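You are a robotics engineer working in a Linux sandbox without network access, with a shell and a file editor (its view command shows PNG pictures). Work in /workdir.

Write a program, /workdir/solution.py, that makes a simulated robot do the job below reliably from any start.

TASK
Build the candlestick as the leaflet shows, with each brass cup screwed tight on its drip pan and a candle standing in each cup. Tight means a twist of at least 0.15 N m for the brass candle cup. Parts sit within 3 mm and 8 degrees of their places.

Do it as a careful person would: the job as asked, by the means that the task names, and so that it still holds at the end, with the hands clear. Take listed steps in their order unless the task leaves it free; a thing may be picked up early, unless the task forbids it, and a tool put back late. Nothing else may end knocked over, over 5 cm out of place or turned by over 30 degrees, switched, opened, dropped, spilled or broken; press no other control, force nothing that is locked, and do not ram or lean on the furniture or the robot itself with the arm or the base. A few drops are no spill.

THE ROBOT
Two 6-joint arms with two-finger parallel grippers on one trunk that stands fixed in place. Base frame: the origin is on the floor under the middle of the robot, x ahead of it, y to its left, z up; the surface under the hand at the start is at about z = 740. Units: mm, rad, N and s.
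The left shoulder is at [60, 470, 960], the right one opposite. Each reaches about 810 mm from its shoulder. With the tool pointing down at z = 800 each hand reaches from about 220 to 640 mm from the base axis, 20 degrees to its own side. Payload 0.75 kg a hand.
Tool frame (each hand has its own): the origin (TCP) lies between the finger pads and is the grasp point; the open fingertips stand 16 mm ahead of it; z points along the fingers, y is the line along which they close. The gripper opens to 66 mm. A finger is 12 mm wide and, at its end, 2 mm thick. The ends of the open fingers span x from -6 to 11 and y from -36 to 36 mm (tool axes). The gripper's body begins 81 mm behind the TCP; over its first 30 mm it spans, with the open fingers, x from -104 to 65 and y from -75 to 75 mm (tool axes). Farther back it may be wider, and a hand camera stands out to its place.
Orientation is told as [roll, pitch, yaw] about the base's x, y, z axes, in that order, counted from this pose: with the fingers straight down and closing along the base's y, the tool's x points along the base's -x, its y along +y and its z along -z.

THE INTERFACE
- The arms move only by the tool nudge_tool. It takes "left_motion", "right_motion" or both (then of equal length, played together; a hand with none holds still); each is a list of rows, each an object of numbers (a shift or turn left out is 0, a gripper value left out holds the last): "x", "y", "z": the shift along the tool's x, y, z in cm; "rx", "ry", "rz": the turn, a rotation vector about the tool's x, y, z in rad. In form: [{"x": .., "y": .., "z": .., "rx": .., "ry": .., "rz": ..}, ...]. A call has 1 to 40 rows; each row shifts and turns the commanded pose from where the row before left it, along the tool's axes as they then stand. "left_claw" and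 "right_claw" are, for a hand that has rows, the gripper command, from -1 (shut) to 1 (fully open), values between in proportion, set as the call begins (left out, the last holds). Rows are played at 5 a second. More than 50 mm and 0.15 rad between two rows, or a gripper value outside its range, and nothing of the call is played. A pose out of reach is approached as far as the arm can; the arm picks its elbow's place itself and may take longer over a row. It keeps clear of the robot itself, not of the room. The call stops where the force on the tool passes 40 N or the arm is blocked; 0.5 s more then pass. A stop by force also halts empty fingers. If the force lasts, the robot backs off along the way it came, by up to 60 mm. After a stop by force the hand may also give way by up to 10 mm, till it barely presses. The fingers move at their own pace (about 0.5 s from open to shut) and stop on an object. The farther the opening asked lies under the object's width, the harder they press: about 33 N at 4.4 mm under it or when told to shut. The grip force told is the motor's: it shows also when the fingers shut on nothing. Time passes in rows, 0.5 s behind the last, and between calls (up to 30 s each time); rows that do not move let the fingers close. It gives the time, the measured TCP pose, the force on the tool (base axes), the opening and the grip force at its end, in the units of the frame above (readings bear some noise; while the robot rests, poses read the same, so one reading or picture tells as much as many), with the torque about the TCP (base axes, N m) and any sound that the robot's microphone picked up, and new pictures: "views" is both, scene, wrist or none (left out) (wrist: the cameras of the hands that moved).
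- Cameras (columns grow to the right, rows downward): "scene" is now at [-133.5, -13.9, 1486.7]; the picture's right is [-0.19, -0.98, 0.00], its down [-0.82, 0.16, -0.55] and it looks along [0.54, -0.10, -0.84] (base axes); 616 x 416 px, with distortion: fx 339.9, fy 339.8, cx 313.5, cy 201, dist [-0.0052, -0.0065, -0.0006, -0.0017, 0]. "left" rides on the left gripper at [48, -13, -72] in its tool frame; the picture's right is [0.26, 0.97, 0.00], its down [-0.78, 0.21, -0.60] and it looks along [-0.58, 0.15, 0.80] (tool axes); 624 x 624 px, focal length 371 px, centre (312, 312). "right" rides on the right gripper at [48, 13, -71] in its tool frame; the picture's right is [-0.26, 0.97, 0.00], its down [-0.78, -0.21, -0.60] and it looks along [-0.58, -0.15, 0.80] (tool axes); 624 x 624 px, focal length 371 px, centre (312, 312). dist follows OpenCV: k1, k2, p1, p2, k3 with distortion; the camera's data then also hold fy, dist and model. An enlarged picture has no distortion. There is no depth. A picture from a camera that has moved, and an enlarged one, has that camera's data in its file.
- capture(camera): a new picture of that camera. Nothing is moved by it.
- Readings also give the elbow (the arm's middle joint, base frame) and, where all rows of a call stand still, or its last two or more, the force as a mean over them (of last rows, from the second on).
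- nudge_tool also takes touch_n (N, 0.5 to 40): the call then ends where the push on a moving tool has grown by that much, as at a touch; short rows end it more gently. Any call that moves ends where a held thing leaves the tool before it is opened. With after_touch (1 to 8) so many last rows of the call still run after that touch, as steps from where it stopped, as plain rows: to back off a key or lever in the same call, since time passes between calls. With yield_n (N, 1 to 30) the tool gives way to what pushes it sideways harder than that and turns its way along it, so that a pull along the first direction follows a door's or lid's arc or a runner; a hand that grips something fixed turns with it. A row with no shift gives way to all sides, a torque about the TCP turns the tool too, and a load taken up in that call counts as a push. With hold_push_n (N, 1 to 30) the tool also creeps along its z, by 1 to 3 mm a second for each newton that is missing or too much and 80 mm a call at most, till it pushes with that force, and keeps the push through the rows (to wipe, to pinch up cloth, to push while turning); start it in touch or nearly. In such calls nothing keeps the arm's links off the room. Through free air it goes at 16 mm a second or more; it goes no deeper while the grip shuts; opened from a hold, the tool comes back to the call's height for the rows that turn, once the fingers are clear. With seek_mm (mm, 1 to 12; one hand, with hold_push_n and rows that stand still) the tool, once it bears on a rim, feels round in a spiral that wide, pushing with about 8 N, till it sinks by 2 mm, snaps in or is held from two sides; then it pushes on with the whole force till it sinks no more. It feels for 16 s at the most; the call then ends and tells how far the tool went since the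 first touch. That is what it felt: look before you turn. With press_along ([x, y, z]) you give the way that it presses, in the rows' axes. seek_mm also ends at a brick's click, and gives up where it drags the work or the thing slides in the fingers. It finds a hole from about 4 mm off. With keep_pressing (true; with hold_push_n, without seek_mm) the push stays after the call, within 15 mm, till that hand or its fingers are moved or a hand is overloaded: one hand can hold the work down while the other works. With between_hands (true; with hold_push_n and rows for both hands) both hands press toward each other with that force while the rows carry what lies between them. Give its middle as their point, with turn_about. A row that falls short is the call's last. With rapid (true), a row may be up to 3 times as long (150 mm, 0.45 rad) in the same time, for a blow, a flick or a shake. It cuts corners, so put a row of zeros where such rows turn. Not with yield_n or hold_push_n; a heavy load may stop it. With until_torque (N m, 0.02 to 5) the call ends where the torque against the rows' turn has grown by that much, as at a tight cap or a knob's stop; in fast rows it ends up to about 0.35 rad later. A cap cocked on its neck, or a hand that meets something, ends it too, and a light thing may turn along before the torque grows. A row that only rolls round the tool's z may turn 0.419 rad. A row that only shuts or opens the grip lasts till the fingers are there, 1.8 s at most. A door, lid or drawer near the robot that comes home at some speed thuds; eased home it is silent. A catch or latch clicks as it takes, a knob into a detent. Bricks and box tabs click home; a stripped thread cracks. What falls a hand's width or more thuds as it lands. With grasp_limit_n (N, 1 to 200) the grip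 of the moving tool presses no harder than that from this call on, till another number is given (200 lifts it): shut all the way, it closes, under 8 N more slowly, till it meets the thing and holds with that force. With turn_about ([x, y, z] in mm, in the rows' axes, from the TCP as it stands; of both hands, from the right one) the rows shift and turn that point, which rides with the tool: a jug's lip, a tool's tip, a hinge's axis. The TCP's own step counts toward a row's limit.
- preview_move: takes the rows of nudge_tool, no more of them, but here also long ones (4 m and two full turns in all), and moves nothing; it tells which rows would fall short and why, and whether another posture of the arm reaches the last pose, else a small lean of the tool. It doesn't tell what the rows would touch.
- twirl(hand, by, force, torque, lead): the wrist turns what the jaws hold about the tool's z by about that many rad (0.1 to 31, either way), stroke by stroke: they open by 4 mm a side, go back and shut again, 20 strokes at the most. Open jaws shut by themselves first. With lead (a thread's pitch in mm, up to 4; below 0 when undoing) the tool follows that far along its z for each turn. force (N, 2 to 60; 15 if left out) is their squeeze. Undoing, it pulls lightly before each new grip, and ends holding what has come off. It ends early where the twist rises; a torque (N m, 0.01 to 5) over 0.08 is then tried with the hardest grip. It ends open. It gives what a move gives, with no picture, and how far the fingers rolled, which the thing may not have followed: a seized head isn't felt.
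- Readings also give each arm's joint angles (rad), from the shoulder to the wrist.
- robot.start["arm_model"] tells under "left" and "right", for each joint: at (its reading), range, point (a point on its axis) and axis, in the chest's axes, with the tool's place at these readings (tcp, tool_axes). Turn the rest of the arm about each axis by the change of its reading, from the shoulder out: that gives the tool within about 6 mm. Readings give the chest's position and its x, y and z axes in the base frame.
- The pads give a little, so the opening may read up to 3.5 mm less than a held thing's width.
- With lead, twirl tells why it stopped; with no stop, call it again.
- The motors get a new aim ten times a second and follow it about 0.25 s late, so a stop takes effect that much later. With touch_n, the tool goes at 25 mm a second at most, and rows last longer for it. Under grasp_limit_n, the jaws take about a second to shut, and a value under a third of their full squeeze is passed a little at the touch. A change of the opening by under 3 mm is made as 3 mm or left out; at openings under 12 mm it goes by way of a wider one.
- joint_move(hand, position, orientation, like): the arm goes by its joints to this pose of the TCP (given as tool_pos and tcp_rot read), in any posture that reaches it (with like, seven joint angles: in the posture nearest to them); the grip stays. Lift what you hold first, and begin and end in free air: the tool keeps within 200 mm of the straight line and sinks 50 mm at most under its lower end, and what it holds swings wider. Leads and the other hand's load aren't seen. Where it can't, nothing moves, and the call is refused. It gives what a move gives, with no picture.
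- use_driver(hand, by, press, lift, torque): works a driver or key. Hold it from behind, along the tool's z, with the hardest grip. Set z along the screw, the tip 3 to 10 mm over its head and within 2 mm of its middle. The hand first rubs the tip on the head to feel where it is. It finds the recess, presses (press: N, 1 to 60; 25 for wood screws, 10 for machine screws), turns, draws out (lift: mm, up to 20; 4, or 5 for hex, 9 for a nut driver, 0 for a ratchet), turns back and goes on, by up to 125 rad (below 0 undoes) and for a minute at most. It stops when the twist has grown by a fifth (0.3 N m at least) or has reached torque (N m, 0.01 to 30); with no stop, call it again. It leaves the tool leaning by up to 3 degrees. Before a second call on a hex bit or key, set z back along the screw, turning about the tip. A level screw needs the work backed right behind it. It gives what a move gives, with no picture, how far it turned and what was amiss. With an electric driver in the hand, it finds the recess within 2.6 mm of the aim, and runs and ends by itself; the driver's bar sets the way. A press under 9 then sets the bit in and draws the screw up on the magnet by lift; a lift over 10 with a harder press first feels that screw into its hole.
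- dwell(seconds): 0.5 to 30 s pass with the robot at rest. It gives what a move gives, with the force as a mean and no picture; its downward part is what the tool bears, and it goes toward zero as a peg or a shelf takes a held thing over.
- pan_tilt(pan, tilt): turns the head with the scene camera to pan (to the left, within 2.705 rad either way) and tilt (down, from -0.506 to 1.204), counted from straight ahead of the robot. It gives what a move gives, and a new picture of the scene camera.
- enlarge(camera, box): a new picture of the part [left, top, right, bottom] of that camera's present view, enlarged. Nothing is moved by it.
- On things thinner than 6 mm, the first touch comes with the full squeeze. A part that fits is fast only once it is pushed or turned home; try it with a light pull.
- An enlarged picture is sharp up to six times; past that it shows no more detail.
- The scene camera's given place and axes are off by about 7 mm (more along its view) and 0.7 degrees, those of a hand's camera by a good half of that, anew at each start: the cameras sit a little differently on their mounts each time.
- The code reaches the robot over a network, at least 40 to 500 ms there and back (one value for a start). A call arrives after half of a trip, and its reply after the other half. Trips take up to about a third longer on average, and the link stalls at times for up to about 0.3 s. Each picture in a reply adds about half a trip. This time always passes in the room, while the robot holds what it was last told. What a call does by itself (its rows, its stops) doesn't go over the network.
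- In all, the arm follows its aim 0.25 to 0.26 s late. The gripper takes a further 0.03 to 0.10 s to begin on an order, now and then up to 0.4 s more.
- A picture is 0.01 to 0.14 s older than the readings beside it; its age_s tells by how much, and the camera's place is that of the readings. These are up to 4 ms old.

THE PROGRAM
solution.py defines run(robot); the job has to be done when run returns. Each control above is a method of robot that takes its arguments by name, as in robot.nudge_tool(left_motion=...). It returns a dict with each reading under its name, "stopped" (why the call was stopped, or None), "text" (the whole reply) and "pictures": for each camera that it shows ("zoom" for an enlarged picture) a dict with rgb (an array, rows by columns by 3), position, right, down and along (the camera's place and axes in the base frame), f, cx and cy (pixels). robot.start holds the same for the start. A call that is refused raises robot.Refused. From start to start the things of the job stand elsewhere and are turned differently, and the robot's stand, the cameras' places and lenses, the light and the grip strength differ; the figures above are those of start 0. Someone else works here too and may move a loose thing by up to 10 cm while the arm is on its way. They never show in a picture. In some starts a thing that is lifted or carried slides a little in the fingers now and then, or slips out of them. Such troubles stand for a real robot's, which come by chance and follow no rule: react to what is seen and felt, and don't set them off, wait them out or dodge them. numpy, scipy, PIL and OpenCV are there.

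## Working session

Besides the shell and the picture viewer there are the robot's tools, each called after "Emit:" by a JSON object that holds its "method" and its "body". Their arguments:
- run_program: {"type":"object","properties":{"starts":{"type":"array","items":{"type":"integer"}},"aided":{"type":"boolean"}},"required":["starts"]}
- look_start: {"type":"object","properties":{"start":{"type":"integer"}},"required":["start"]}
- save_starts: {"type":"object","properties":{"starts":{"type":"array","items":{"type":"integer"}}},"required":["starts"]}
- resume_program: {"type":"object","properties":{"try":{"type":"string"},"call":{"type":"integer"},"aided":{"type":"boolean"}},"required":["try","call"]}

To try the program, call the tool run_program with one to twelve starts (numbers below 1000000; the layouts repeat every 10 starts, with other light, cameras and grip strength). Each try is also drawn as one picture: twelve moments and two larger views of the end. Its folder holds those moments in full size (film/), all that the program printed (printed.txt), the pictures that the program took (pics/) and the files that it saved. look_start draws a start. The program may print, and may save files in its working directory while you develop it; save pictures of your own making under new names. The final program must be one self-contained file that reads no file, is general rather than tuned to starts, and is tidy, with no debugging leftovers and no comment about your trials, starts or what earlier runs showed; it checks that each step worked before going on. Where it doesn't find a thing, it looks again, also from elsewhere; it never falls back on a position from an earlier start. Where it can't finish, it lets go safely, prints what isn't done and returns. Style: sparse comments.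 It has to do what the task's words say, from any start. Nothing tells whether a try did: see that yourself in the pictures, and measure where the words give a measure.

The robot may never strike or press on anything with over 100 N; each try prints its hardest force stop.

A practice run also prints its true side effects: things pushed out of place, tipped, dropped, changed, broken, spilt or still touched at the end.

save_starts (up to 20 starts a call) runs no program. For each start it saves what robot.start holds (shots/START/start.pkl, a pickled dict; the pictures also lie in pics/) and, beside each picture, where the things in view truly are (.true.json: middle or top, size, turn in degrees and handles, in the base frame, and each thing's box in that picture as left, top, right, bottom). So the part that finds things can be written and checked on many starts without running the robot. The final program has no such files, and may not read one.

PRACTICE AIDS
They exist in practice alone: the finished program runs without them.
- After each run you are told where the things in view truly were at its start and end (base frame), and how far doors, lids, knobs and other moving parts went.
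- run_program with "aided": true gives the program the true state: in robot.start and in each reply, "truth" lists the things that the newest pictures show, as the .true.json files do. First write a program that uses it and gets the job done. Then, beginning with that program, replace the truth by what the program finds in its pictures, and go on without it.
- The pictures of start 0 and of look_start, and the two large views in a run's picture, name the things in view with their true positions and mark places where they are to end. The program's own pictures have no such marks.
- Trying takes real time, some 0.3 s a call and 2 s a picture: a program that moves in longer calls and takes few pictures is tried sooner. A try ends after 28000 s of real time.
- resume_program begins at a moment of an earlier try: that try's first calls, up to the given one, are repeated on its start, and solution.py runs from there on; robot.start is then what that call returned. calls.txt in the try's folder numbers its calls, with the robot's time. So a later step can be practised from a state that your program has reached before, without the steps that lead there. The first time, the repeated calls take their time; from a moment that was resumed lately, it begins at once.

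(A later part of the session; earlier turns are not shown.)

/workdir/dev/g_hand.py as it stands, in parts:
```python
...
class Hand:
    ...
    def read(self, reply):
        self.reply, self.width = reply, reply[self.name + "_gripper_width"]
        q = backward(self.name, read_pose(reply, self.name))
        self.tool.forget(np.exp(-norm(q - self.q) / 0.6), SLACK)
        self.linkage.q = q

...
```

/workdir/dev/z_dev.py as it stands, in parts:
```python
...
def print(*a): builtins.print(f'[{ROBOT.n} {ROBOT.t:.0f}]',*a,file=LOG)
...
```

```bash
cd /workdir; awk -F'[][ ]' '$2>=685 && $2<=800' runs/035_start36/log.txt | cut -c1-230
```

```text
[691 1454]   sink False 0.6,0.2,8.5 0.9,1.1,8.4 0.4,0.0,3.7 0.1,-0.4,1.4 0.0,-0.3,1.2 0.1,-0.1,1.1 0.3,0.3,1.1 -0.1,0.5,1.1 -0.1,0.6,1.0 Fz 3.1
[692 1459]   roll 5.41 -> 2.69 M 0.02 
[692 1459]   look r cup0.93/124 d[0.  0.1 0.1] r[ 0.2 -0.  -0.1] sho0.00! lon0.77 foo0.90 pan0.15! pan0.64 spa0.00! bal0.00!
[692 1459]   offset [-2.2  4.   7.1]
[693 1462]   roll -5.39 -> -2.68 M 0.04 
[695 1466]   look r cup0.98/123 d[0.1 0.  0.1] r[ 0. -0. -0.] sho0.27!/3 d[-0.1  0.  -0.1] r[ 0.  0. -0.] e[-5.9  3.3  1.7]y-4 pan0.22! can0.98
[696 1466]   look r cup0.99/132 d[0.  0.  0.1] r[ 0. -0. -0.] sho0.73!/8 d[ 0.1 -0.6  0.1] r[-0.  -0.1  3.3] e[-5.8  2.7  1.8]y-1 pan0.81 can0.98
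[698 1470]   offset [ 0.3  1.9 20.2]
[698 1470]   look r cup0.96/130 d[0. 0. 0.] r[ 0. -0. -0.] sho0.93!/13 d[-0.2 -0.1 -0.1] r[ 0.   0.  -0.1] e[-5.9  2.6  1.7]y-1 lon0.00! foo1.00 pan0.91 can1.00
[698 1470]   offset [ 0.   1.9 20.3]
[704 1478]   sink True 0.8,-1.8,8.8 0.3,0.4,5.6 -0.5,0.5,3.3 -1.4,-2.2,-2.6 -0.5,-0.2,-2.6 -0.5,-0.1,-2.4 -0.4,-0.0,-2.2 Fz -1.7
[707 1482]   sink False -0.4,-0.1,5.8 0.7,2.1,6.0 0.9,-0.0,5.3 -0.1,1.0,4.1 Fz 1.7
[708 1487]   roll 5.42 -> 2.69 M -0.03 
[708 1487]   look r cup0.90/120 d[0. 0. 0.] r[-0. -0. -0.] sho0.00! lon0.94 foo0.76 pan0.41! pan0.79 spa0.00! bal0.00!
[708 1487]   offset [ 0.1 -0.1  6.8]
[709 1491]   TEXT nudge_tool stopped in row 12 (right hand): the held thing left the tool; the commanded pose is now the measured one
[709 1491]   roll -5.39 -> -1.7 M -0.01 stopped in r
[711 1497] Trying again: the cup slipped out of the fingers.
[711 1497] STEP cpu 84 wall 2660 rss 222
[711 1497] RECOVER right None
[718 1504]   adopt: unknown ['cup']
[718 1504] PEER [213.1 -35.9 908.3] (0,)
[719 1517]   look r sho0.96 lon0.95 pan0.66 foo0.96 can0.98 pan0.99 cup0.00!
[719 1517]   adopt: unknown ['cup']
[719 1517] PEER [213.1 -35.9 908.3] (1.2,)
[720 1522]   look r sho0.98 lon1.00! foo0.88 pan0.96 cup0.97 pan0.63 pan0.65
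[720 1522]   adopt: unknown ['cup']
[720 1522] PEER [310.2  27.9 818.8] (-1.2,)
[722 1532]   look l sho1.00! lon1.00 cup0.77 foo0.90 pan0.73 pan0.79 cup0.90
[722 1532]   adopt: unknown ['cup']
[722 1532] PEER [310.2  27.9 818.8] (1.2,)
[723 1539]   look l sho1.00! lon1.00 pan0.93 foo0.86 pan0.80 spa1.00 cup0.81
[723 1539]   adopt: unknown ['cup']
[723 1539] PEER [ 620. -330.  740.] (0,)
[725 1547]   look r rac1.00 cup0.79 can0.00! can0.00!
[725 1547]   adopt: unknown ['cup']
[725 1547] PEER [ 620. -110.  740.] (0,)
[726 1552]   look r rac0.99 can0.98 cup0.99 can1.00 can1.00
[726 1552]   adopt: unknown ['cup']
[726 1552] PEER [620. 110. 740.] (0,)
[728 1560]   look l rac0.00!
[728 1560]   adopt: unknown ['cup']
[728 1560] PEER [620. 330. 740.] (0,)
[729 1563]   look l 
[729 1563]   adopt: unknown ['cup']
[729 1563] PEER [ 460. -330.  740.] (0,)
[731 1568]   look r rac1.00 cup0.00! can0.00!
[731 1568]   adopt: unknown ['cup']
[731 1568] PEER [ 460. -110.  740.] (0,)
[732 1572]   look r lon0.00! cup0.99 foo0.80 pan0.64 rac1.00 can0.98 cup0.72
[732 1572]   adopt: unknown ['cup']
[732 1572] PEER [460. 110. 740.] (0,)
[734 1580]   look l sho1.00! lon0.00! foo1.00 cup0.00! pan0.91 can0.98 bal0.00!
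[734 1580]   adopt: unknown ['cup']
[734 1580] PEER [460. 330. 740.] (0,)
[735 1583]   look l can1.00
[735 1583]   adopt: unknown ['cup']
[735 1583] PEER [ 300. -330.  740.] (0,)
[737 1588]   look r can0.00! cup0.00! pan0.00!
[737 1588]   adopt: unknown []
[737 1588] PICK right cup rest 0 [ 488.3 -156.2  757.4] open 43.5 tilt 0 q [ 0.6 -0.5  1.  -0.   1.1 -0.9]
[738 1592]   look r cup0.79/132 d[ 0.1 -0.   0.1] r[-0. -0. -0.] rac0.99 can0.94
[745 1602]   sink True -1.8,-0.8,6.0 -0.8,-0.1,4.0 -1.0,-0.4,0.8 -1.9,-0.2,-1.7 1.4,0.6,-2.0 0.6,-0.2,-2.2 Fz -2.3
[746 1604]   grip 0 -> 26.0 20.3
[747 1605] SCREW [232.8   0.7 866.8]
[748 1612]   look r cup0.98/127 d[0.3 0.4 1.1] r[ 0.1 -0.   0.2] sho0.00!/0 d[-0.2  0.2  0.2] r[ 0.  0. -0.] e[-6.8  3.7 -0.3]y0 lon0.00! pan0.84 can1.00
[750 1616]   offset [ 1.7 -2.7 29.7]
[750 1616]   look r cup0.20!/25 d[ 0.  0. -0.] r[ 0. -0. -0.] sho0.90!/9 d[-0.  0.  0.] r[-0. -0. -0.] e[-6.8  3.7 -0.3]y0 lon0.00! foo1.00 pan0.90 can0.98
[750 1616]   offset [ 1.7 -2.6 29.7]
[756 1625]   sink False -2.5,1.9,18.2 -0.7,2.0,15.3 0.5,1.4,12.8 0.8,0.6,12.0 1.2,-0.4,11.6 1.4,-0.8,11.2 1.4,-0.4,11.1 Fz 28.2
[758 1628]   sink False 1.4,-0.4,19.1 1.2,0.2,19.1 1.4,0.4,18.8 Fz 34.6
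[759 1630]   TEXT nudge_tool stopped in row 10 (right hand): the force on the tool passed its limit at 43 N (the readings are from after the stop); the commanded pose is now the measured one
[759 1630]   roll 5.4 -> -0.42 M -0.01 stopped in r
[759 1630]   look r cup0.14!/17 d[ 0. -0.  0.] r[-0. -0. -0.] sho0.00! lon0.97 pan0.85 foo0.97 pan0.95 spa0.95 cup1.00!
[760 1633]   roll -2.28 -> -2.69 M 0.01 
[762 1636]   look r cup0.21!/24 d[0. 0. 0.] r[-0. -0.  0.] sho0.00!/0 d[-0.1 -0.  -0.1] r[-0.  0. -0.] e[-7.   2.7 -0.3]y-2 pan0.25! can1.00
[763 1636]   look r cup0.24!/28 d[0. 0. 0.] r[ 0. -0. -0.] sho0.00!/0 d[ 1.   0.1 -0.2] r[-0.  -0.3  1. ] e[-6.   2.8 -0.4]y-1 pan0.80 can1.00
[763 1636] Trying again: the cup is not seen in the fingers.
[763 1636] STEP cpu 105 wall 2896 rss 222
[763 1636] RECOVER right cup
[764 1639]   grip 0 -> 24.4 19.7
[765 1640] DOWN [ 488.2 -156.2  740.2] rest 0
[766 1647]   look r cup0.17!/19 d[-0. -0. -0.] r[0. 0. 0.] rac1.00 can0.99
[770 1654]   sink True 1.5,1.0,10.5 1.7,1.5,7.5 2.1,1.6,4.3 2.3,1.7,0.2 Fz 2.8
[771 1655]   grip 42.5 -> 42.2 0.2
[772 1657]   look r cup0.16!/25 d[ 0.  0. -0.] r[-0. -0. -0.] rac0.94 can0.99 can0.93!
[772 1657]   adopt: unknown []
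[772 1657] PICK right cup rest 1 [ 544.5 -440.5  753.3] open 43.5 tilt 40 q [ 0.3 -0.4  1.1 -0.7  1.3 -0.9]
[773 1661]   look r cup0.38!/29 d[-0.  0. -0.] r[0. 0. 0.]
[773 1661]   adopt: unknown []
[773 1661] STEP cpu 108 wall 2938 rss 222
[773 1661] RECOVER right None
[774 1665] PICK right cup rest 1 [ 550.9 -437.5  753.3] open 43.5 tilt 15 q [ 0.1 -0.4  0.8 -0.   1.4  0. ]
[775 1669]   look r cup0.15!/11 d[-0.  0. -0.] r[-0. -0. -0.]
[775 1669]   adopt: unknown ['cup']
[775 1669] Trying again: the cup is not where it was.
[775 1669] STEP cpu 112 wall 2949 rss 222
[775 1669] RECOVER right None
[782 1676]   adopt: unknown ['cup']
[782 1676] PEER [ 550.9 -437.5  753.3] (0,)
[783 1685]   look r 
[783 1685]   adopt: unknown ['cup']
[783 1685] PEER [ 550.9 -437.5  753.3] (1.2,)
[784 1690]   look r rac1.00
[784 1690]   adopt: unknown ['cup']
[784 1690] PEER [311.3  27.8 818.8] (-1.2,)
[787 1702]   look l sho0.00! lon1.00 cup0.90 foo0.87 pan0.78 pan0.80 spa1.00!
[787 1702]   adopt: unknown ['cup']
[787 1702] PEER [311.3  27.8 818.8] (1.2,)
[788 1708]   look l sho0.00! lon1.00 pan0.70 foo0.84 pan0.99 spa0.95 cup0.82
[788 1708]   adopt: unknown ['cup']
[788 1708] PEER [ 620. -330.  740.] (0,)
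[790 1716]   look r rac1.00 cup0.83 can0.00! can0.00!
[790 1716]   adopt: unknown []
[790 1716] PICK right cup rest 1 [ 490.9 -152.9  753.3] open 43.5 tilt 46 q [ 0.4 -0.5  1.4  1.1  0.8  1. ]
[791 1722]   look r cup0.95/73 d[-0.   0.1 -0. ] r[-0.  -0.  -0.1] rac0.90 can0.97
[795 1728]   sink True -0.7,-0.8,9.7 0.0,0.9,4.1 -0.1,-0.1,0.3 Fz 4.6
[796 1730]   grip 0 -> 26.6 20.5
[797 1732] DOWN [ 451. -196.  740.] rest 0
[798 1739]   look r cup1.00/62 d[-0.1 -0.9  0.3] r[ 0.5  0.2 -0.1] rac1.00 can0.84! pan0.00! cup0.00! lon0.00! foo0.88 sho0.00!
```

```bash
cd /workdir; sed -n 130,250p dev/d_edges.py
```

```text
            keep &= yellow < 0.55 * (light + 10)
        rows = rows[keep]
        self.owner = owners
        self.uv, self.normal = rows[:, :2], rows[:, 2:4]
        self.a, self.b, self.mix = rows[:, 4].astype(int), rows[:, 5].astype(int), rows[:, 6:7]
        self.body, self.stuff = rows[:, 7].astype(int), rows[:, 8].astype(int)
        self.X = np.zeros((len(rows), 3))
        for k in range(count):
            m = self.body == k
            V = bodies[k][0].V
            self.X[m] = V[self.a[m]] * (1 - self.mix[m]) + V[self.b[m]] * self.mix[m]


def edge_strength(inner, outer, stuff):
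    """How well the step from the inner to the outer colour suits an edge of that stuff."""
    level = 0.5 * (inner[..., 0] + outer[..., 0]) + 25
    light = (outer[..., 0] - inner[..., 0]) / level
    yellow = (inner[..., 1] - outer[..., 1]) / level
    stuff = stuff.reshape((-1,) + (1,) * (light.ndim - 1))
    dark = np.hypot(np.maximum(light, -0.35 * light), 0.8 * np.minimum(yellow, 0))
    gold = np.hypot(np.maximum(yellow, 0), 0.35 * light)
    return np.where((stuff == BRASS) | (stuff == WAX), gold,
                    np.where((stuff == LINE) | (stuff == STEEL), np.hypot(light, 0.7 * yellow), dark))


def best_shift(view, line, reach):
    """The shift of the whole outline, in pixels, that puts it on edges, and how well it does."""
    pick = np.unique(np.linspace(0, len(line.uv) - 1, 140).astype(int))
    stride = max(1.5, reach / 20)
    grid = np.arange(-reach, reach + 0.1, stride)
    shifts = np.stack(np.meshgrid(grid, grid), -1).reshape(-1, 2)
    shifts = shifts[np.hypot(*shifts.T) <= reach]
    at = line.uv[pick, None] + shifts
    off = line.normal[pick, None] * max(1.5, 0.8 * stride)
    strength = edge_strength(view.sample(at - off), view.sample(at + off), line.stuff[pick])
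    score = (strength / (strength + 0.15) * view.inside(at)).mean(0) * (1 - 0.12 * (shifts ** 2).sum(1) / reach ** 2)
    return shifts[np.argmax(score)], float(score.max())


def find_edges(view, line, reach):
    """For each outline point: how far along its normal the edge lies, and a weight."""
    steps = np.arange(-int(reach) - 2, int(reach) + 3)
    at = line.uv[:, None] + line.normal[:, None] * steps[:, None]
    side = line.normal[:, None, ::-1] * [-1.3, 1.3]
    strip = (view.sample(at - side) + view.sample(at) + view.sample(at + side)) / 3
    strength = edge_strength(strip[:, :-2], strip[:, 2:], line.stuff)
    slope = np.linalg.norm((strip[:, 2:] - strip[:, :-2]) * np.float32([1, 0.7]), axis=2)
    peak = (slope[:, 1:-1] >= slope[:, :-2]) & (slope[:, 1:-1] >= slope[:, 2:])
    merit = strength[:, 1:-1] / (strength[:, 1:-1] + 0.25) * peak * np.exp(-0.5 * (steps[2:-2] / (0.7 * reach)) ** 2)
    j = merit.argmax(1) + 1
    i = np.arange(len(j))
    before, here, after = slope[i, j - 1], slope[i, j], slope[i, j + 1]
    offset = steps[j + 1] + np.clip(0.5 * (before - after) / np.minimum(before - 2 * here + after, -1e-6), -0.5, 0.5)
    weight = np.clip((strength[i, j] - 0.035) / 0.12, 0, 1) * peak[i, j - 1]
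    return offset, weight


def edge_rows(view, line, frames):
    """Change of each point's normal offset with a small move (shift, turn) of its body in its own axes."""
    J = np.zeros((len(line.uv), 6))
    for k, T in enumerate(frames):
        m = line.body == k
        P = apply(T, line.X[m])
        n = line.normal[m]
        g = view.f / P[:, 2:] * np.c_[n, -(n * P[:, :2]).sum(1) / P[:, 2]] @ T[:3, :3]
        J[m] = np.c_[g, np.cross(line.X[m], g)]
    return J


class Fit:
    """Frame T of a rigid group in the camera; H and v say what the edges alone tell about a small move from it."""

    def __init__(self, T, H, v, count, points):
        self.T, self.H, self.v, self.count, self.points = T, H, v, count, points
        self.share, self.believed = count / max(points, 1), False


def fit_edges(view, group, T, prior, hiding=(), search=0.0, reaches=(7, 5, 3, 2.5, 2)):
    """Fits a group [(shape, frame in the group)] whose frame in the camera is near T; prior is a 6 x 6 information matrix."""
    start = T

    def outline(T):
        return Outline(view, [(s, T @ F) for s, F in group] + list(hiding), len(group), step)

    size = max(norm(apply(F, s.middle)) * 0.3 + s.radius for s, F in group) * view.f / max(T[2, 3], 40)
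    step = float(np.clip(size / 18, 2.5, 7))
    grain = float(np.clip(0.35 * view.f / norm(T[:3, 3]), 1, 1.7)) if group[0][0].stuff != BLACK else 1.0
    for index, reach in enumerate(((None,) if search else ()) + tuple(reaches)):
        line = outline(T)
        if len(line.uv) < 10:
            return Fit(start, np.zeros((6, 6)), np.zeros(6), 0, 0)
        for k, (_, F) in enumerate(group):
            line.X[line.body == k] = apply(F, line.X[line.body == k])
        line.body[:] = 0
        J = edge_rows(view, line, [T])
        if reach is None:
            offset = line.normal @ best_shift(view, line, search)[0]
            weight, reach = np.ones(len(offset)), 1e3
        else:
            reach *= grain
            offset, weight = find_edges(view, line, reach)
        moved, move = untwist(inv(start) @ T), np.zeros(6)
        noise = max(0.6, 0.3 * min(reach, 6)) * np.sqrt(max(1.0, len(offset) / 40))
        for scale in (1.0, 0.5, 0.35, 0.35):
            w = weight / (1 + ((offset - J @ move) / (scale * reach)) ** 2) ** 2 / noise ** 2
            H, v = (J.T * w) @ J, (J.T * w) @ offset
            move = np.linalg.solve(H + prior, v - prior @ moved)
        T = T @ twist(move)
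    good = (np.abs(offset - J @ move) < grain) & (weight > 0.3)
    return Fit(T, H, v - H @ move, int(good.sum()), len(good))


def spread(*sigmas):
    return np.diag(1 / np.array(sigmas, float) ** 2)
```

```bash
cd /workdir; cat mont.py; awk -F'[][ ]' '$2>=660 && $2<=691' runs/035_start36/log.txt | cut -c1-250; python3 mont.py 3 0.8 runs/035_start36/o{692,698,708,719,748,750}.jpg
```

```text
import sys
from PIL import Image, ImageDraw
def mont(files,out='m.png',cols=3,scale=1.0,label=True):
    ims=[Image.open(f).convert('RGB') if isinstance(f,str) else Image.fromarray(f) for f in files]
    ims=[m.resize((int(m.width*scale),int(m.height*scale)),Image.LANCZOS) for m in ims]
    w=max(m.width for m in ims);h=max(m.height for m in ims)
    W=Image.new('RGB',(w*min(cols,len(ims)),h*((len(ims)+cols-1)//cols)))
    for i,m in enumerate(ims):
        if label and isinstance(files[i],str): ImageDraw.Draw(m).text((3,3),files[i].split('/')[-1],fill=(0,255,255))
        W.paste(m,((i%cols)*w,(i//cols)*h))
    W.save(out)
if __name__=='__main__':
    mont(sys.argv[3:],cols=int(sys.argv[1]),scale=float(sys.argv[2]))
[660 1397]   roll 5.4 -> -2.41 M -0.22 stopped in r
[661 1399]   roll 0.12 -> -2.33 M 0.26 
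[662 1400]   grip 36 -> 35.6 0.1
[663 1402]   look l cup0.93/155 d[ 0.7 -2.4  0.4] r[ 0.   0.1 -2. ] e[-6.5  3.8  2.1]t1 sho0.00! lon1.00 foo0.92 pan0.90 pan0.90 spa0.95 bal0.00!
[664 1404]   seated (array([ 0.1, -0.1,  0.1]), array([ 0. , -0.1,  0. ]))
[664 1404] STEP cpu 82 wall 2477 rss 222
[664 1404] PICK right cup rest 0 [ 453.3 -212.5  757.3] open 43.5 tilt 0 q [ 0.6 -0.7  1.4 -0.   0.9 -0.5]
[666 1411]   look r cup0.87/139 d[0.  0.  0.2] r[-0. -0. -0.] rac0.98 cup0.72 can1.00 can0.00! can0.00!
[674 1422]   sink True 0.8,0.9,10.0 0.1,-0.3,5.9 -0.2,-0.9,2.4 -1.1,-1.5,-0.8 -1.2,0.4,-0.8 0.7,0.6,-0.6 -0.5,-0.6,-0.8 Fz -1.7
[675 1424]   grip 0 -> 26.8 20.1
[676 1426] SCREW [238.3  -8.2 868.6]
[677 1433]   look r cup0.98/133 d[0.5 0.6 0.8] r[ 0.2  0.  -0.1] sho0.64!/7 d[-0.1 -0.8  0.2] r[-0.1  0.3  0.3] e[-6.6  4.2  0.4]y-0t1 pan0.91 can0.99
[679 1437]   offset [ 0.9  0.6 20.7]
[679 1437]   look r cup0.98/132 d[0.1 0.1 0.2] r[0.1 0.  0. ] sho0.95/18 d[1.1 1.  1.7] r[-0.4  1.   0.5] e[-5.2  5.1  2.2]y0t1 lon0.00! foo1.00 pan0.93 can1.00
[679 1437]   offset [ 2.8  0.2 17.6]
[683 1443]   sink True -2.2,-1.3,6.2 -0.7,-1.9,2.0 0.7,-0.1,0.2 -1.1,-1.1,0.1 0.4,0.1,0.5 Fz -0.3
[691 1454]   sink False 0.6,0.2,8.5 0.9,1.1,8.4 0.4,0.0,3.7 0.1,-0.4,1.4 0.0,-0.3,1.2 0.1,-0.1,1.1 0.3,0.3,1.1 -0.1,0.5,1.1 -0.1,0.6,1.0 Fz 3.1
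```

View /workdir/m.png

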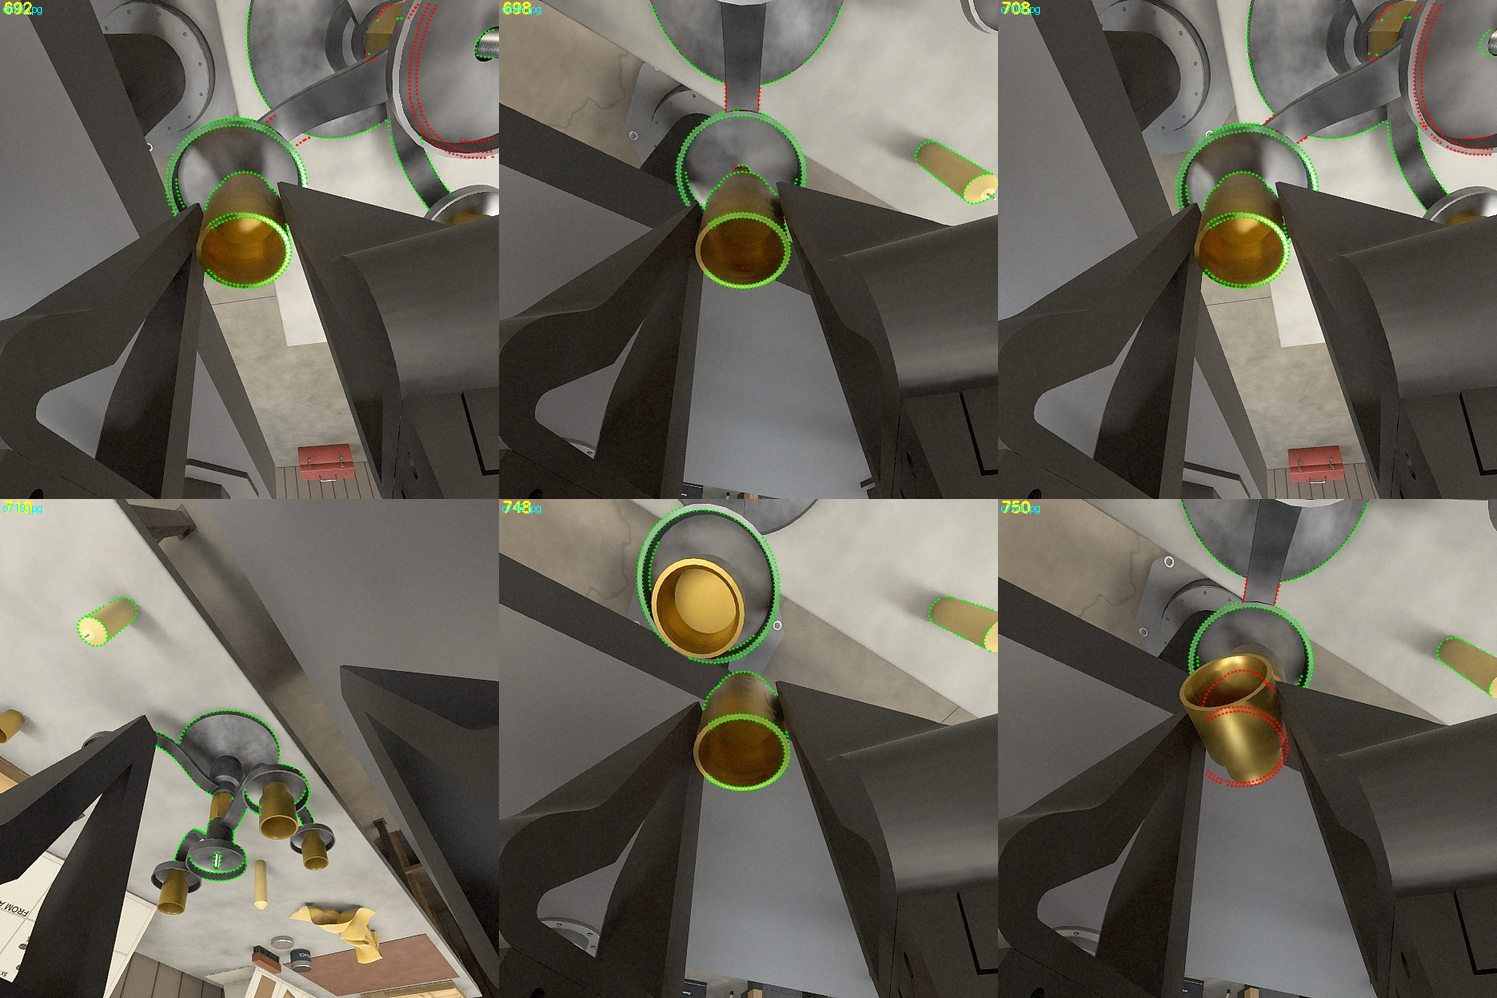

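```bash
cd /workdir; cat > x15.py <<'E'
import re,glob,numpy as np
rows=[]
for f in sorted(glob.glob('runs/03[15]_*/log.txt')+glob.glob('runs/027_*/log.txt')):
    L=open(f,errors='ignore').read().split('\n')
    for i,l in enumerate(L):
        if ' roll 5' in l and i+3<len(L) and 'sink' in L[i-1] and 'offset' in ''.join(L[i+1:i+3]):
            s=L[i-1].split('sink')[1].split()
            last=[float(x) for x in s[-3].split(',')]
            off=[float(x) for x in re.findall(r'-?\d+\.?\d*',next(x for x in L[i+1:i+3] if 'offset' in x).split('offset')[1])]
            scr=next(x for x in L[i::-1] if 'SCREW' in x); z=float(re.findall(r'-?\d+\.?\d*',scr.split('SCREW')[1])[2])
            nxt=next(x for x in L[i+2:] if 'grip' in x or 'roll' in x)
            rows.append((f[5:16],l.split(']')[0],s[0],last[2]+3.5,off,round(z),'ok' if 'grip' in nxt else 'RETRY'))
a=np.array([(r[3],r[4][2],np.hypot(*r[4][:2])) for r in rows]); print(len(a),np.percentile(a,[5,50,90,97,100],axis=0).round(1))
for r in rows:
    if r[-1]!='ok' or r[4][2]>5.2 or r[2]=='False': print(r)
E
python3 x15.py
```

```text
36 [[ 3.   2.1  0.2]
 [ 4.   3.4  0.5]
 [ 5.7  4.4  1. ]
 [ 7.6  6.8  1.4]
 [12.   7.1  4.6]]
('035_start30', '[523 997', 'False', 6.5, [-0.0, 0.2, 3.5], 818, 'ok')
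('035_start30', '[626 1246', 'False', 12.0, [-0.2, -0.7, 6.3], 868, 'RETRY')
('035_start30', '[805 1611', 'False', 4.8, [0.5, 0.4, 4.3], 887, 'ok')
('035_start31', '[930 1868', 'False', 4.8, [-0.6, -0.2, 4.1], 887, 'ok')
('035_start32', '[816 1582', 'False', 4.8, [-0.5, -0.3, 3.9], 887, 'ok')
('035_start34', '[804 1853', 'False', 4.6, [0.3, -0.3, 3.9], 887, 'ok')
('035_start35', '[862 1618', 'False', 7.5, [0.0, 0.3, 4.2], 887, 'ok')
('035_start36', '[692 1459', 'False', 4.5, [-2.2, 4.0, 7.1], 869, 'RETRY')
('035_start36', '[708 1487', 'False', 7.6, [0.1, -0.1, 6.8], 869, 'RETRY')
('035_start39', '[748 1425', 'False', 4.9, [0.3, 0.2, 4.4], 887, 'ok')
```

```bash
cd /workdir; cat x12.py ck.py; head -12 edit1.py; cat mk.sh; grep -an "bal" runs/035_start33/log.txt | sed -n 1,400p | awk -F'[][ ]' '1' | grep -a "look" | grep -a "bal[0-9.!]*/" | cut -c1-200 | head -30
```

```text
exec(open('ck.py').read())
ims=[]
for n in (239,292):
    job,hand,sought=ck('035_start33',n,'k'); view=job.picture(hand); b=hand.held
    T=inv(view.T)@b.T; hiding=overlapping(view,BALL.shape,T,job.bodies(hand.camera,b))
    fit=fit_edges(view,[(BALL.shape,np.eye(4))],T,spread(2,2,2,.003,.003,.003),hiding,6,(6,4,3,2)); print(fit.share,untwist(inv(T)@fit.T),inv(T)[:3,3])
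    line=Outline(view,[(BALL.shape,fit.T)]+hiding,1,4)
    img=cv2.resize((255*(view.rgb/255.)**0.55).astype(np.uint8)[140:380,210:430],None,fx=3.4,fy=3.4,interpolation=cv2.INTER_CUBIC)
    for q in line.uv: cv2.circle(img,tuple(((q-(210,140)+.5)*3.4).astype(int)),2,(0,255,0),-1)
    for q in view.pixel(apply(fit.T,np.vstack([square(10.8,40),ring(16.3,37.4,16)]))): cv2.circle(img,tuple(((q-(210,140)+.5)*3.4).astype(int)),3,(255,0,0),-1)
    ims.append(img)
cv2.imwrite('m.png',np.hstack(ims)[...,::-1])
exec(open('/workdir/load.py').read())
import devlib
devlib.G=globals(); ROBOT=None
np.set_printoptions(suppress=True,linewidth=200,precision=2)
def ck(run,n,c='c'): return devlib.load(f'/workdir/runs/{run}/{c}{n}.pkl')
import re
def sub(f,a,b,n=1):
    p='/workdir/dev/'+f; s=open(p).read(); assert s.count(a)>=1,(f,a); assert n!=1 or s.count(a)==1,(f,a,s.count(a)); open(p,'w').write(s.replace(a,b))
sub('a_core.py',"from scipy.spatial import cKDTree","from scipy.optimize import least_squares\nfrom scipy.spatial import cKDTree")
# float side, bounded IK
sub('g_hand.py',"np.zeros(6, int), np.zeros(6), 66.0","np.zeros(6), np.zeros(6), 66.0")
sub('g_hand.py',"        return leads[side, np.arange(6)] + self.trim","        return leads[0] + side * (leads[1] - leads[0]) + self.trim")
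sub('g_hand.py','''    def lead(self, q, side):''','''    def posture(self, T, near=None):
        """Joint angles for the tool frame; at the joints' limits the tool leans rather than miss its place."""
        q = self.solve(T)
        if leeway(q) > -0.09 and (near is None or np.abs(q - near).max() < 0.5):
            return q
export OMP_NUM_THREADS=1 OPENBLAS_NUM_THREADS=1
(O=mock_a.png timeout 570 python3 mock.py $1 > mock_a.txt 2>&1 & O=mock_b.png timeout 570 python3 mock.py $2 > mock_b.txt 2>&1; wait); cat mock_a.txt mock_b.txt
145:[229 459]   look r bal0.89/95 d[ 0.9 -0.6 -0.1] r[-0. -0.  2.] e[-4.6  0.8 -0. ]y-1 spa0.92
149:[239 480]   look r bal0.73/49 d[-3.2  0.3  0.2] r[ 1.4 11.6 -1.1] e[-3.4  1.4  0. ]y-4t3 foo0.94/46 d[ 0.6  0.2 -0.1] r[0.1 0.  1.7] e[-5.2  1.8 -0.3]y-2 cup0.90 cup0.88 can1.00 rac1.00 cup0.94
151:[241 483]   look r bal0.77/51 d[-0.2  0.3 -0.1] r[  0.5   0.8 -20.7] e[-3.2  1.4  0.4]y-24t12 foo0.88/43 d[-0.  -0.2 -0.1] r[0.  0.1 0.6] e[-5.1  1.7 -0.3]y-1 cup0.90 can1.00 rac0.99 cup0.96
156:[254 501]   look r bal0.84/57 d[-2.7 -1.2  0.8] r[-2.7  6.4  2.9] e[-4.5  1.4  0.6]y-21t5 foo0.90/35 d[ 0.4  0.2 -0. ] r[0.  0.  0.3] e[-4.9  1.7 -0.3]y-1 cup0.86 can0.94 rac0.99
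158:[256 504]   look r bal0.78/53 d[-0.3  0.  -0. ] r[-0.   0.4 -0.5] e[-4.1  2.1  0.7]y-22t11 foo0.94/44 d[ 0.1 -0.  -0.2] r[0.  0.  0.2] e[-4.7  1.7 -0.3]y-1 can1.00 rac0.99
163:[274 527]   look r bal0.75/51 d[-0.   0.1  0.1] r[-0.   0.2 29.7] e[-3.3  1.8  0.1]y9t4 foo0.91/32 d[ 0.1  0.1 -0. ] r[0.  0.  0.2] e[-4.6  1.8 -0.3]y-1 can1.00 rac1.00
165:[276 531]   look r bal0.58/37 d[0.4 0.3 0.1] r[ 0.4  0.1 24.9] e[-3.1  2.3  0.7]y33t4 foo0.84/36 d[-0.2  0.  -0. ] r[0.  0.1 0.1] e[-4.6  1.8 -0.3]y-0 cup0.84 can1.00 rac0.96 cup0.97
170:[292 553]   look r bal0.70/46 d[-2.7 -0.5 -0. ] r[ 6.6  3.8 44.7] e[-3.7  1.5  0.3]y-12t3 foo0.74/28 d[ 0.1 -0.1 -0. ] r[ 0.   0.  -0.2] e[-4.5  2.6 -0.3]y4 cup0.85 cup0.88 can1.00 rac0.97 can0.97
172:[294 558]   look r bal0.64/41 d[-0.2  0.4  0.1] r[ 0.4  0.4 -0.7] e[-4.5  1.8  0.9]y-12t10 foo0.93/50 d[ 0.2 -0.4 -0. ] r[-0.   0.   0.1] e[-4.6  2.3 -0.3]y4 cup0.92 can1.00 cup0.91 rac1.00 can0.9
184:[306 575]   look r bal0.67/43 d[-0.1  0.2 -0.1] r[-0.  -0.1  1.2] e[-3.9  2.   0.6]y-12t4
208:[320 593]   look r bal0.70/43 d[ 0.   0.1 -0.1] r[ 0.1 -0.   0.5] e[-3.7  2.   1.1]y-11t4
218:[327 600]   look r bal0.63/39 d[ 0.  0. -0.] r[-0.1 -0.1 -0. ] e[-4.5  1.2  0. ]y-11t5
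228:[334 607]   look r bal0.63/39 d[ 0.  0. -0.] r[0.1 0.  0.1] e[-3.9  1.9  0.5]y-11t5
238:[341 614]   look r bal0.63/40 d[0. 0. 0.] r[0.1 0.  0.1] e[-4.7  1.9  0.2]y-11t5
255:[352 626]   look r bal0.65/40 d[ 0.  0. -0.] r[ 0.1 -0.  -0.1] e[-3.8  1.1  0.7]y-11t5
265:[359 632]   look r bal0.65/40 d[ 0. -0.  0.] r[-0.1 -0.1 -0.1] e[-4.2  1.5  0.4]y-11t4
```

```bash
cd /workdir; cat dev/e_find.py
```

```text
# ---------------------------------------------------------------- finding parts on the table

BENCH = np.array([[190.0, -520.0], [830.0, 620.0]])
UPRIGHT, LYING, UPSIDE_DOWN = range(3)


def on_bench(X, rim=0.0):
    return ((X[..., :2] > BENCH[0] + rim) & (X[..., :2] < BENCH[1] - rim)).all(-1)


def resting(kind, rest, xy=(0, 0), yaw=0.0):
    """Frame of a part that rests on the table with its middle over xy."""
    R = rot_z(yaw) @ (np.eye(3), rot_x(-np.pi / 2), rot_x(np.pi))[rest]
    middle = R @ kind.shape.middle
    z = kind.side - middle[2] if rest == LYING else -(kind.shape.V @ R[2]).min()
    return frame((xy[0] - middle[0], xy[1] - middle[1], TABLE + z), R)


def rest_of(T):
    return UPRIGHT if T[2, 2] > 0.7 else UPSIDE_DOWN if T[2, 2] < -0.7 else LYING


def rests_of(kind, anyhow):
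    if not anyhow:
        return [LYING if kind is CUP else UPRIGHT]
    return [UPRIGHT] + [LYING] * bool(kind.side) + [UPSIDE_DOWN] * (kind in (PAN, CUP))


def yaw_of(T):
    return heading(T[:3, 2]) - np.pi / 2 if rest_of(T) == LYING else heading(T[:3, 0])


def rested(kind, T):
    return resting(kind, rest_of(T), apply(T, kind.shape.middle), yaw_of(T))


def in_own_axes(T, sigmas):
    """Covariance of a small move of T, given sigmas along and about the axes that T is told in."""
    R = np.kron(np.eye(2), T[:3, :3])
    return R.T @ np.diag(np.square(sigmas)) @ R


class Colours:
    """Maps of how dark, how yellow and how much like the bare table each pixel is."""

    def __init__(self, view):
        rgb = cv2.GaussianBlur(view.rgb, (0, 0), 0.8).astype(np.float32)
        light, yellow, red = cv2.split(cv2.transform(rgb, np.float32([[0.33, 0.42, 0.25], [0.6, 0.4, -1], [1, -1, 0]])))
        yellow, red = yellow / (light + 10), red / (light + 10)
        uv = np.stack(np.meshgrid(np.arange(0, view.w, 6), np.arange(0, view.h, 6)), -1)
        top = on_bench(view.on_plane(uv, TABLE), 70) & (view.ray(uv)[..., 2] < 0) & (light[::6, ::6] > 45)
        level, tint, flush = np.log(light[::6, ::6] + 1), yellow[::6, ::6], red[::6, ::6]
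        top |= top.sum() < 50
        grey = top & (tint < np.percentile(tint[top], 40) + 0.08)
        x, y = uv[..., 0] / view.w - 0.5, uv[..., 1] / view.h - 0.5
        terms = np.stack([x * 0 + 1, x, y, x * x, x * y, y * y], -1)
        base = np.full(level.shape, np.percentile(level[grey], 60))
        for band in (0.3, 0.22, 0.16):
            use = grey & (np.abs(level - base) < band)
            A = terms[use]
            base = terms @ np.linalg.solve(A.T @ A + np.diag([1e-6, 1, 1, 3, 3, 3]), A.T @ level[use])
        self.light = light / cv2.resize(np.exp(base).astype(np.float32), (view.w, view.h))
        yellow, red = yellow - np.median(tint[use]), red - np.median(flush[use])
        self.yellow = np.clip((yellow - 0.16) / 0.2, 0, 1)
        self.dark = np.clip((0.72 - self.light) / 0.25, 0, 1) * (1 - self.yellow)
        size = int(22 * view.f / max(view.T[2, 3] - TABLE, 150) * max(-view.T[2, 2], 0.5)) // 2 * 2 + 1
        self.filled = cv2.morphologyEx(self.dark, cv2.MORPH_CLOSE, np.ones((size, size), np.uint8))
        self.coloured = (yellow > 0.2) | (np.abs(red) > 0.13)
        self.bare = ~self.coloured & (self.light > 0.62) & (self.light < 1.24)

    def of(self, kind):
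        return self.filled if kind is PAN else self.dark if kind.shape.stuff == IRON else self.yellow


def yaws_of(kind, rest):
    period = 2 * np.pi if rest == LYING else np.pi if kind.symmetry == 2 else 0
    steps = period * max(kind.shape.radius, 22) / 11
    return np.linspace(0, period, int(steps) + 1, endpoint=False)


def proposals(view, colour, kind, rests, taken, region):
    """Places where the part's silhouette fits the colour map: (score, frame), best first."""
    height = view.T[2, 3] - TABLE
    cell, scale = max(0.15 * height, 25.0, 0.35 * kind.shape.radius), min(1.0, 0.55 * height / view.f, 14 * height / view.f / kind.shape.radius ** 0.75)
    small = cv2.resize(colour * (1 - 0.6 * taken), None, fx=scale, fy=scale, interpolation=cv2.INTER_AREA)
    pad = 200
    small = cv2.copyMakeBorder(small, pad, pad, pad, pad, cv2.BORDER_CONSTANT)
    to_small = lambda X: (view.project(X) + 0.5) * scale - 0.5
    camera, found = inv(view.T), []
    for x in np.arange(region[0][0], region[1][0], cell) + cell / 2:
        for y in np.arange(region[0][1], region[1][1], cell) + cell / 2:
            for rest in rests:
                middle = apply(resting(kind, rest, (x, y)), kind.shape.middle)
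                depth = apply(camera, middle)[2]
                if depth < 60 or not view.inside(view.project(middle), -20):
                    continue
                at = to_small(middle)
                reach = np.ceil(np.abs(to_small(middle + square(cell + 8, 0)) - at).max(0)).astype(int)
                half = int(1.25 * kind.shape.radius * view.f * scale / depth) + 4
                corner = np.round(at).astype(int) - half
                low, high = corner - reach + pad, corner + reach + 2 * half + 1 + pad
                window = small[max(low[1], 0):high[1], max(low[0], 0):high[0]]
                if window.shape != tuple(high - low)[::-1] or window.sum() < 25:
                    continue
                for yaw in yaws_of(kind, rest):
                    T = resting(kind, rest, (x, y), yaw)
                    mask = view.silhouette([(kind.shape, camera @ T)], scale, corner, (2 * half + 1,) * 2)
                    if window.sum() < 0.4 * mask.sum():
                        break
                    rim = cv2.dilate(mask, np.ones((5, 5), np.uint8)) - mask
                    score = cv2.matchTemplate(window, np.float32(mask / mask.sum() - rim / rim.sum()), cv2.TM_CCORR)
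                    for j, i in np.argwhere((score > 0.2) & (score == cv2.dilate(score, np.ones((7, 7), np.uint8)))):
                        X = view.on_plane((at + (i, j) - reach + 0.5) / scale - 0.5, middle[2])
                        if np.abs(X - middle).max() < cell / 2 + 6:
                            found.append((float(score[j, i]), shifted(T, X - middle)))
    kept = []
    for score, T in sorted(found, key=lambda f: -f[0]):
        near = [K for _, K in kept if norm(apply(K, kind.shape.middle) - apply(T, kind.shape.middle)) < 14]
        if len(near) < 4 and not any(np.trace(K[:3, :3].T @ T[:3, :3]) > 2.97 for K in near):
            kept.append((score, T))
    return kept


def overlapping(view, shape, T, bodies):
    """Those of the bodies (in the camera's frame) that may touch the shape's outline in the picture."""
    P = apply(T, shape.middle)
    kept = []
    for other, F in bodies:
        Q = apply(F, other.middle)
        apart = np.arccos(np.clip(unit(P) @ unit(Q), -1, 1))
        if apart < 1.15 * (shape.radius / norm(P) + other.radius / norm(Q)) + 0.08 or other.stuff == BLACK:
            kept.append((other, F))
    return kept


def spheres_at(kind, T):
    return np.c_[apply(T, kind.spheres[:, :3]), kind.spheres[:, 3]]


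def gap(A, B):
    """Smallest distance between two sets of spheres."""
    if not len(A) or not len(B):
        return 1e3
    return float((np.linalg.norm(A[:, None, :3] - B[:, :3], axis=2) - A[:, 3:] - B[:, 3]).min())


class Sighting:
    """A proposal fitted to the edges; merit weighs edges met and colour covered."""

    def __init__(self, view, colours, kind, T, bodies):
        camera = inv(view.T)
        hiding = overlapping(view, kind.shape, camera @ T, bodies)
        lying, scale = rest_of(T) == LYING, view.f / norm(apply(camera, T[:3, 3]))
        lean = 0.12 if lying and kind is CUP and scale > 1.6 else 0.012
        sight = np.r_[T[:3, :3].T @ (T[:3, 3] - view.T[:3, 3]) * 0.02, 0, 0, 0]
        prior = np.linalg.inv(in_own_axes(T, (5, 5, 1.5, lean, lean, 0.25 if kind.symmetry or lying else 0.01)) + np.outer(sight, sight))
        spins = np.arange(4) * np.pi / 8 if kind.symmetry == 4 and not lying else (0,)
        reach = max(4.0, 6 * scale)
        fitted = lambda F, search, reaches: fit_edges(view, [(kind.shape, np.eye(4))], F, prior, hiding, search, reaches)
        fits = [fitted(camera @ T @ frame(R=rot_z(spin)), 1.4 * reach * (kind.shape.stuff == IRON), (reach, 0.7 * reach, 3, 2, 2)) for spin in spins]
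        for _ in range(2 * (scale > 1.6)):
            best = max(fits, key=lambda f: f.share)
            middle = apply(best.T, kind.shape.middle)
            if 0.2 < best.share < 0.85:
                fits += [fitted(shifted(best.T, -nearer * unit(middle)), 6, (4, 3, 2)) for nearer in (-3, 3, 6)]
        self.kind, self.fit = kind, max(fits, key=lambda f: f.share)
        T = view.T @ self.fit.T
        rest = rest_of(T)
        middle = apply(resting(kind, rest), kind.shape.middle)
        xy = view.on_plane(view.project(apply(T, kind.shape.middle)), middle[2])
        self.T, self.evidence = resting(kind, rest, xy, yaw_of(T)), self.fit.count - self.fit.points / 3
        line = Outline(view, [(kind.shape, self.fit.T)] + hiding, 1, 3)
        shown = (line.owner[line.label] == 0) & (line.label >= 0)
        if kind.shape.stuff == IRON:
            shown &= colours.yellow < 0.9
        self.fill = float(colours.of(kind)[shown].mean()) if shown.any() else 0.0
        self.seen = shown.sum() / max(view.silhouette([(kind.shape, self.fit.T)]).sum(), 1)
        self.merit = self.fit.share * min(1.0, self.fill / 0.7) * min(1.0, self.seen / 0.7) ** 0.5 * (0.85 if rest == UPSIDE_DOWN else 1)
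        hole = np.hypot(*line.X[:, :2].T) < 5
        if kind is PAN and hole.any():
            self.merit *= min(1.0, find_edges(view, line, 2)[1][hole].mean() / 0.6)


def leaflet_in(view):
    """The leaflet's frame, from the upper corners of the brightest sheet before the wall."""
    light = view.layers[..., 0]
    band = np.round(view.project(grid([850], range(-250, 250, 5), range(830, 920, 10))))
    paper = np.uint8(light > 0.88 * np.percentile(view.sample(band)[:, 0], 85))
    labels = cv2.connectedComponents(cv2.morphologyEx(paper, cv2.MORPH_CLOSE, np.ones((7, 7), np.uint8)))[1]
    met = view.sample(band, np.float32(labels)).astype(int)
    uv = cv2.findNonZero(np.uint8(labels == np.bincount(met[met > 0]).argmax()))[:, 0]
    left, right = view.on_plane(uv[(uv @ [[1, -1], [1, 1]]).argmin(0)], TABLE + LEAFLET.height)
    R = rot_z(heading(left - right) - np.pi / 2)
    return frame((left + right) / 2 - R @ LEAFLET.shape.middle * 2, R)


def post_turn(view, T, hiding):
    """By how much the foot at T (in the camera) has to turn for the lit and the shaded face of its post to lie as seen."""
    eye, across = inv(T)[:3, 3] * (1, 1, 0), np.arange(-9, 9.01, 0.2)
    uv = view.pixel(apply(T, across[:, None, None] * np.cross(UP, unit(eye)) + np.arange(40, 135, 2.0)[:, None] * UP))
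    free = (view.inside(uv) & (view.sample(uv, view.silhouette(hiding)) == 0)).all(0)
    if free.sum() < 15 or norm(eye) < 40:
        return None
    profile = np.log(view.sample(uv[:, free])[..., 0] + 10).mean(1)
    slope = np.gradient(profile)
    a, b = np.argmin(slope * (np.abs(across + 5.8) < 2)), np.argmax(slope * (np.abs(across - 5.8) < 2))
    if b - a < 35:
        return None
    faces, n = profile[a + 4:b - 3], np.arange(1, b - a - 7)
    k = np.argmax(np.cumsum(faces - faces.mean())[:-1] ** 2 / n / n[::-1])
    turn = np.arctan2(k + 4.5, b - a - k - 4.5)
    sharp = abs(faces[min(k + 3, len(faces) - 1)] - faces[max(k - 2, 0)]) > 0.09
    fits = abs(across[b] - across[a] - POST_SIDE * (np.cos(turn) + np.sin(turn))) < 1.7
    return wrap(heading(eye) + turn, np.pi / 2) if sharp and fits else None


def detect(view, wanted, known, hiding=(), region=BENCH, colours=None, barred=lambda X: False):
    """Finds the wanted parts {kind: (how many, rests)} beside the known ones [(kind, frame)]."""
    colours = colours or Colours(view)
    camera, known, found = inv(view.T), list(known), []
    bodies = lambda: [(kind.shape, camera @ T) for kind, T in known] + list(hiding)
    missing = lambda kind: wanted[kind][0] - sum(s.kind is kind for s in found)
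    free = lambda kind, T: not barred(apply(T, kind.shape.middle)) and all(gap(spheres_at(kind, T), spheres_at(*k)) > -7 for k in known)
    for least in (0.72, 0.5):
        taken, sightings = view.silhouette(bodies()).astype(np.float32), []
        for kind, (_, rests) in wanted.items():
            if missing(kind):
                places = [T for _, T in proposals(view, colours.of(kind), kind, rests, taken, region) if free(kind, T)]
                tries = (missing(kind) + 7) * min(4, sum(len(yaws_of(kind, rest)) for rest in rests))
                sightings += [Sighting(view, colours, kind, T, bodies()) for T in places[:tries]]
        for s in sorted(sightings, key=lambda s: -s.merit):
            if s.merit > least and missing(s.kind) and free(s.kind, s.T):
                rivals = [r for r in sightings if r.kind is s.kind and r.merit > 0.7 * s.merit and gap(*[spheres_at(s.kind, o.T) for o in (r, s)]) < -15]
                s = max([s] + [r for r in rivals if rest_of(r.T) != rest_of(s.T) and free(r.kind, r.T)], key=lambda r: r.evidence)
                found.append(s)
                known.append((s.kind, s.T))
    return found
```

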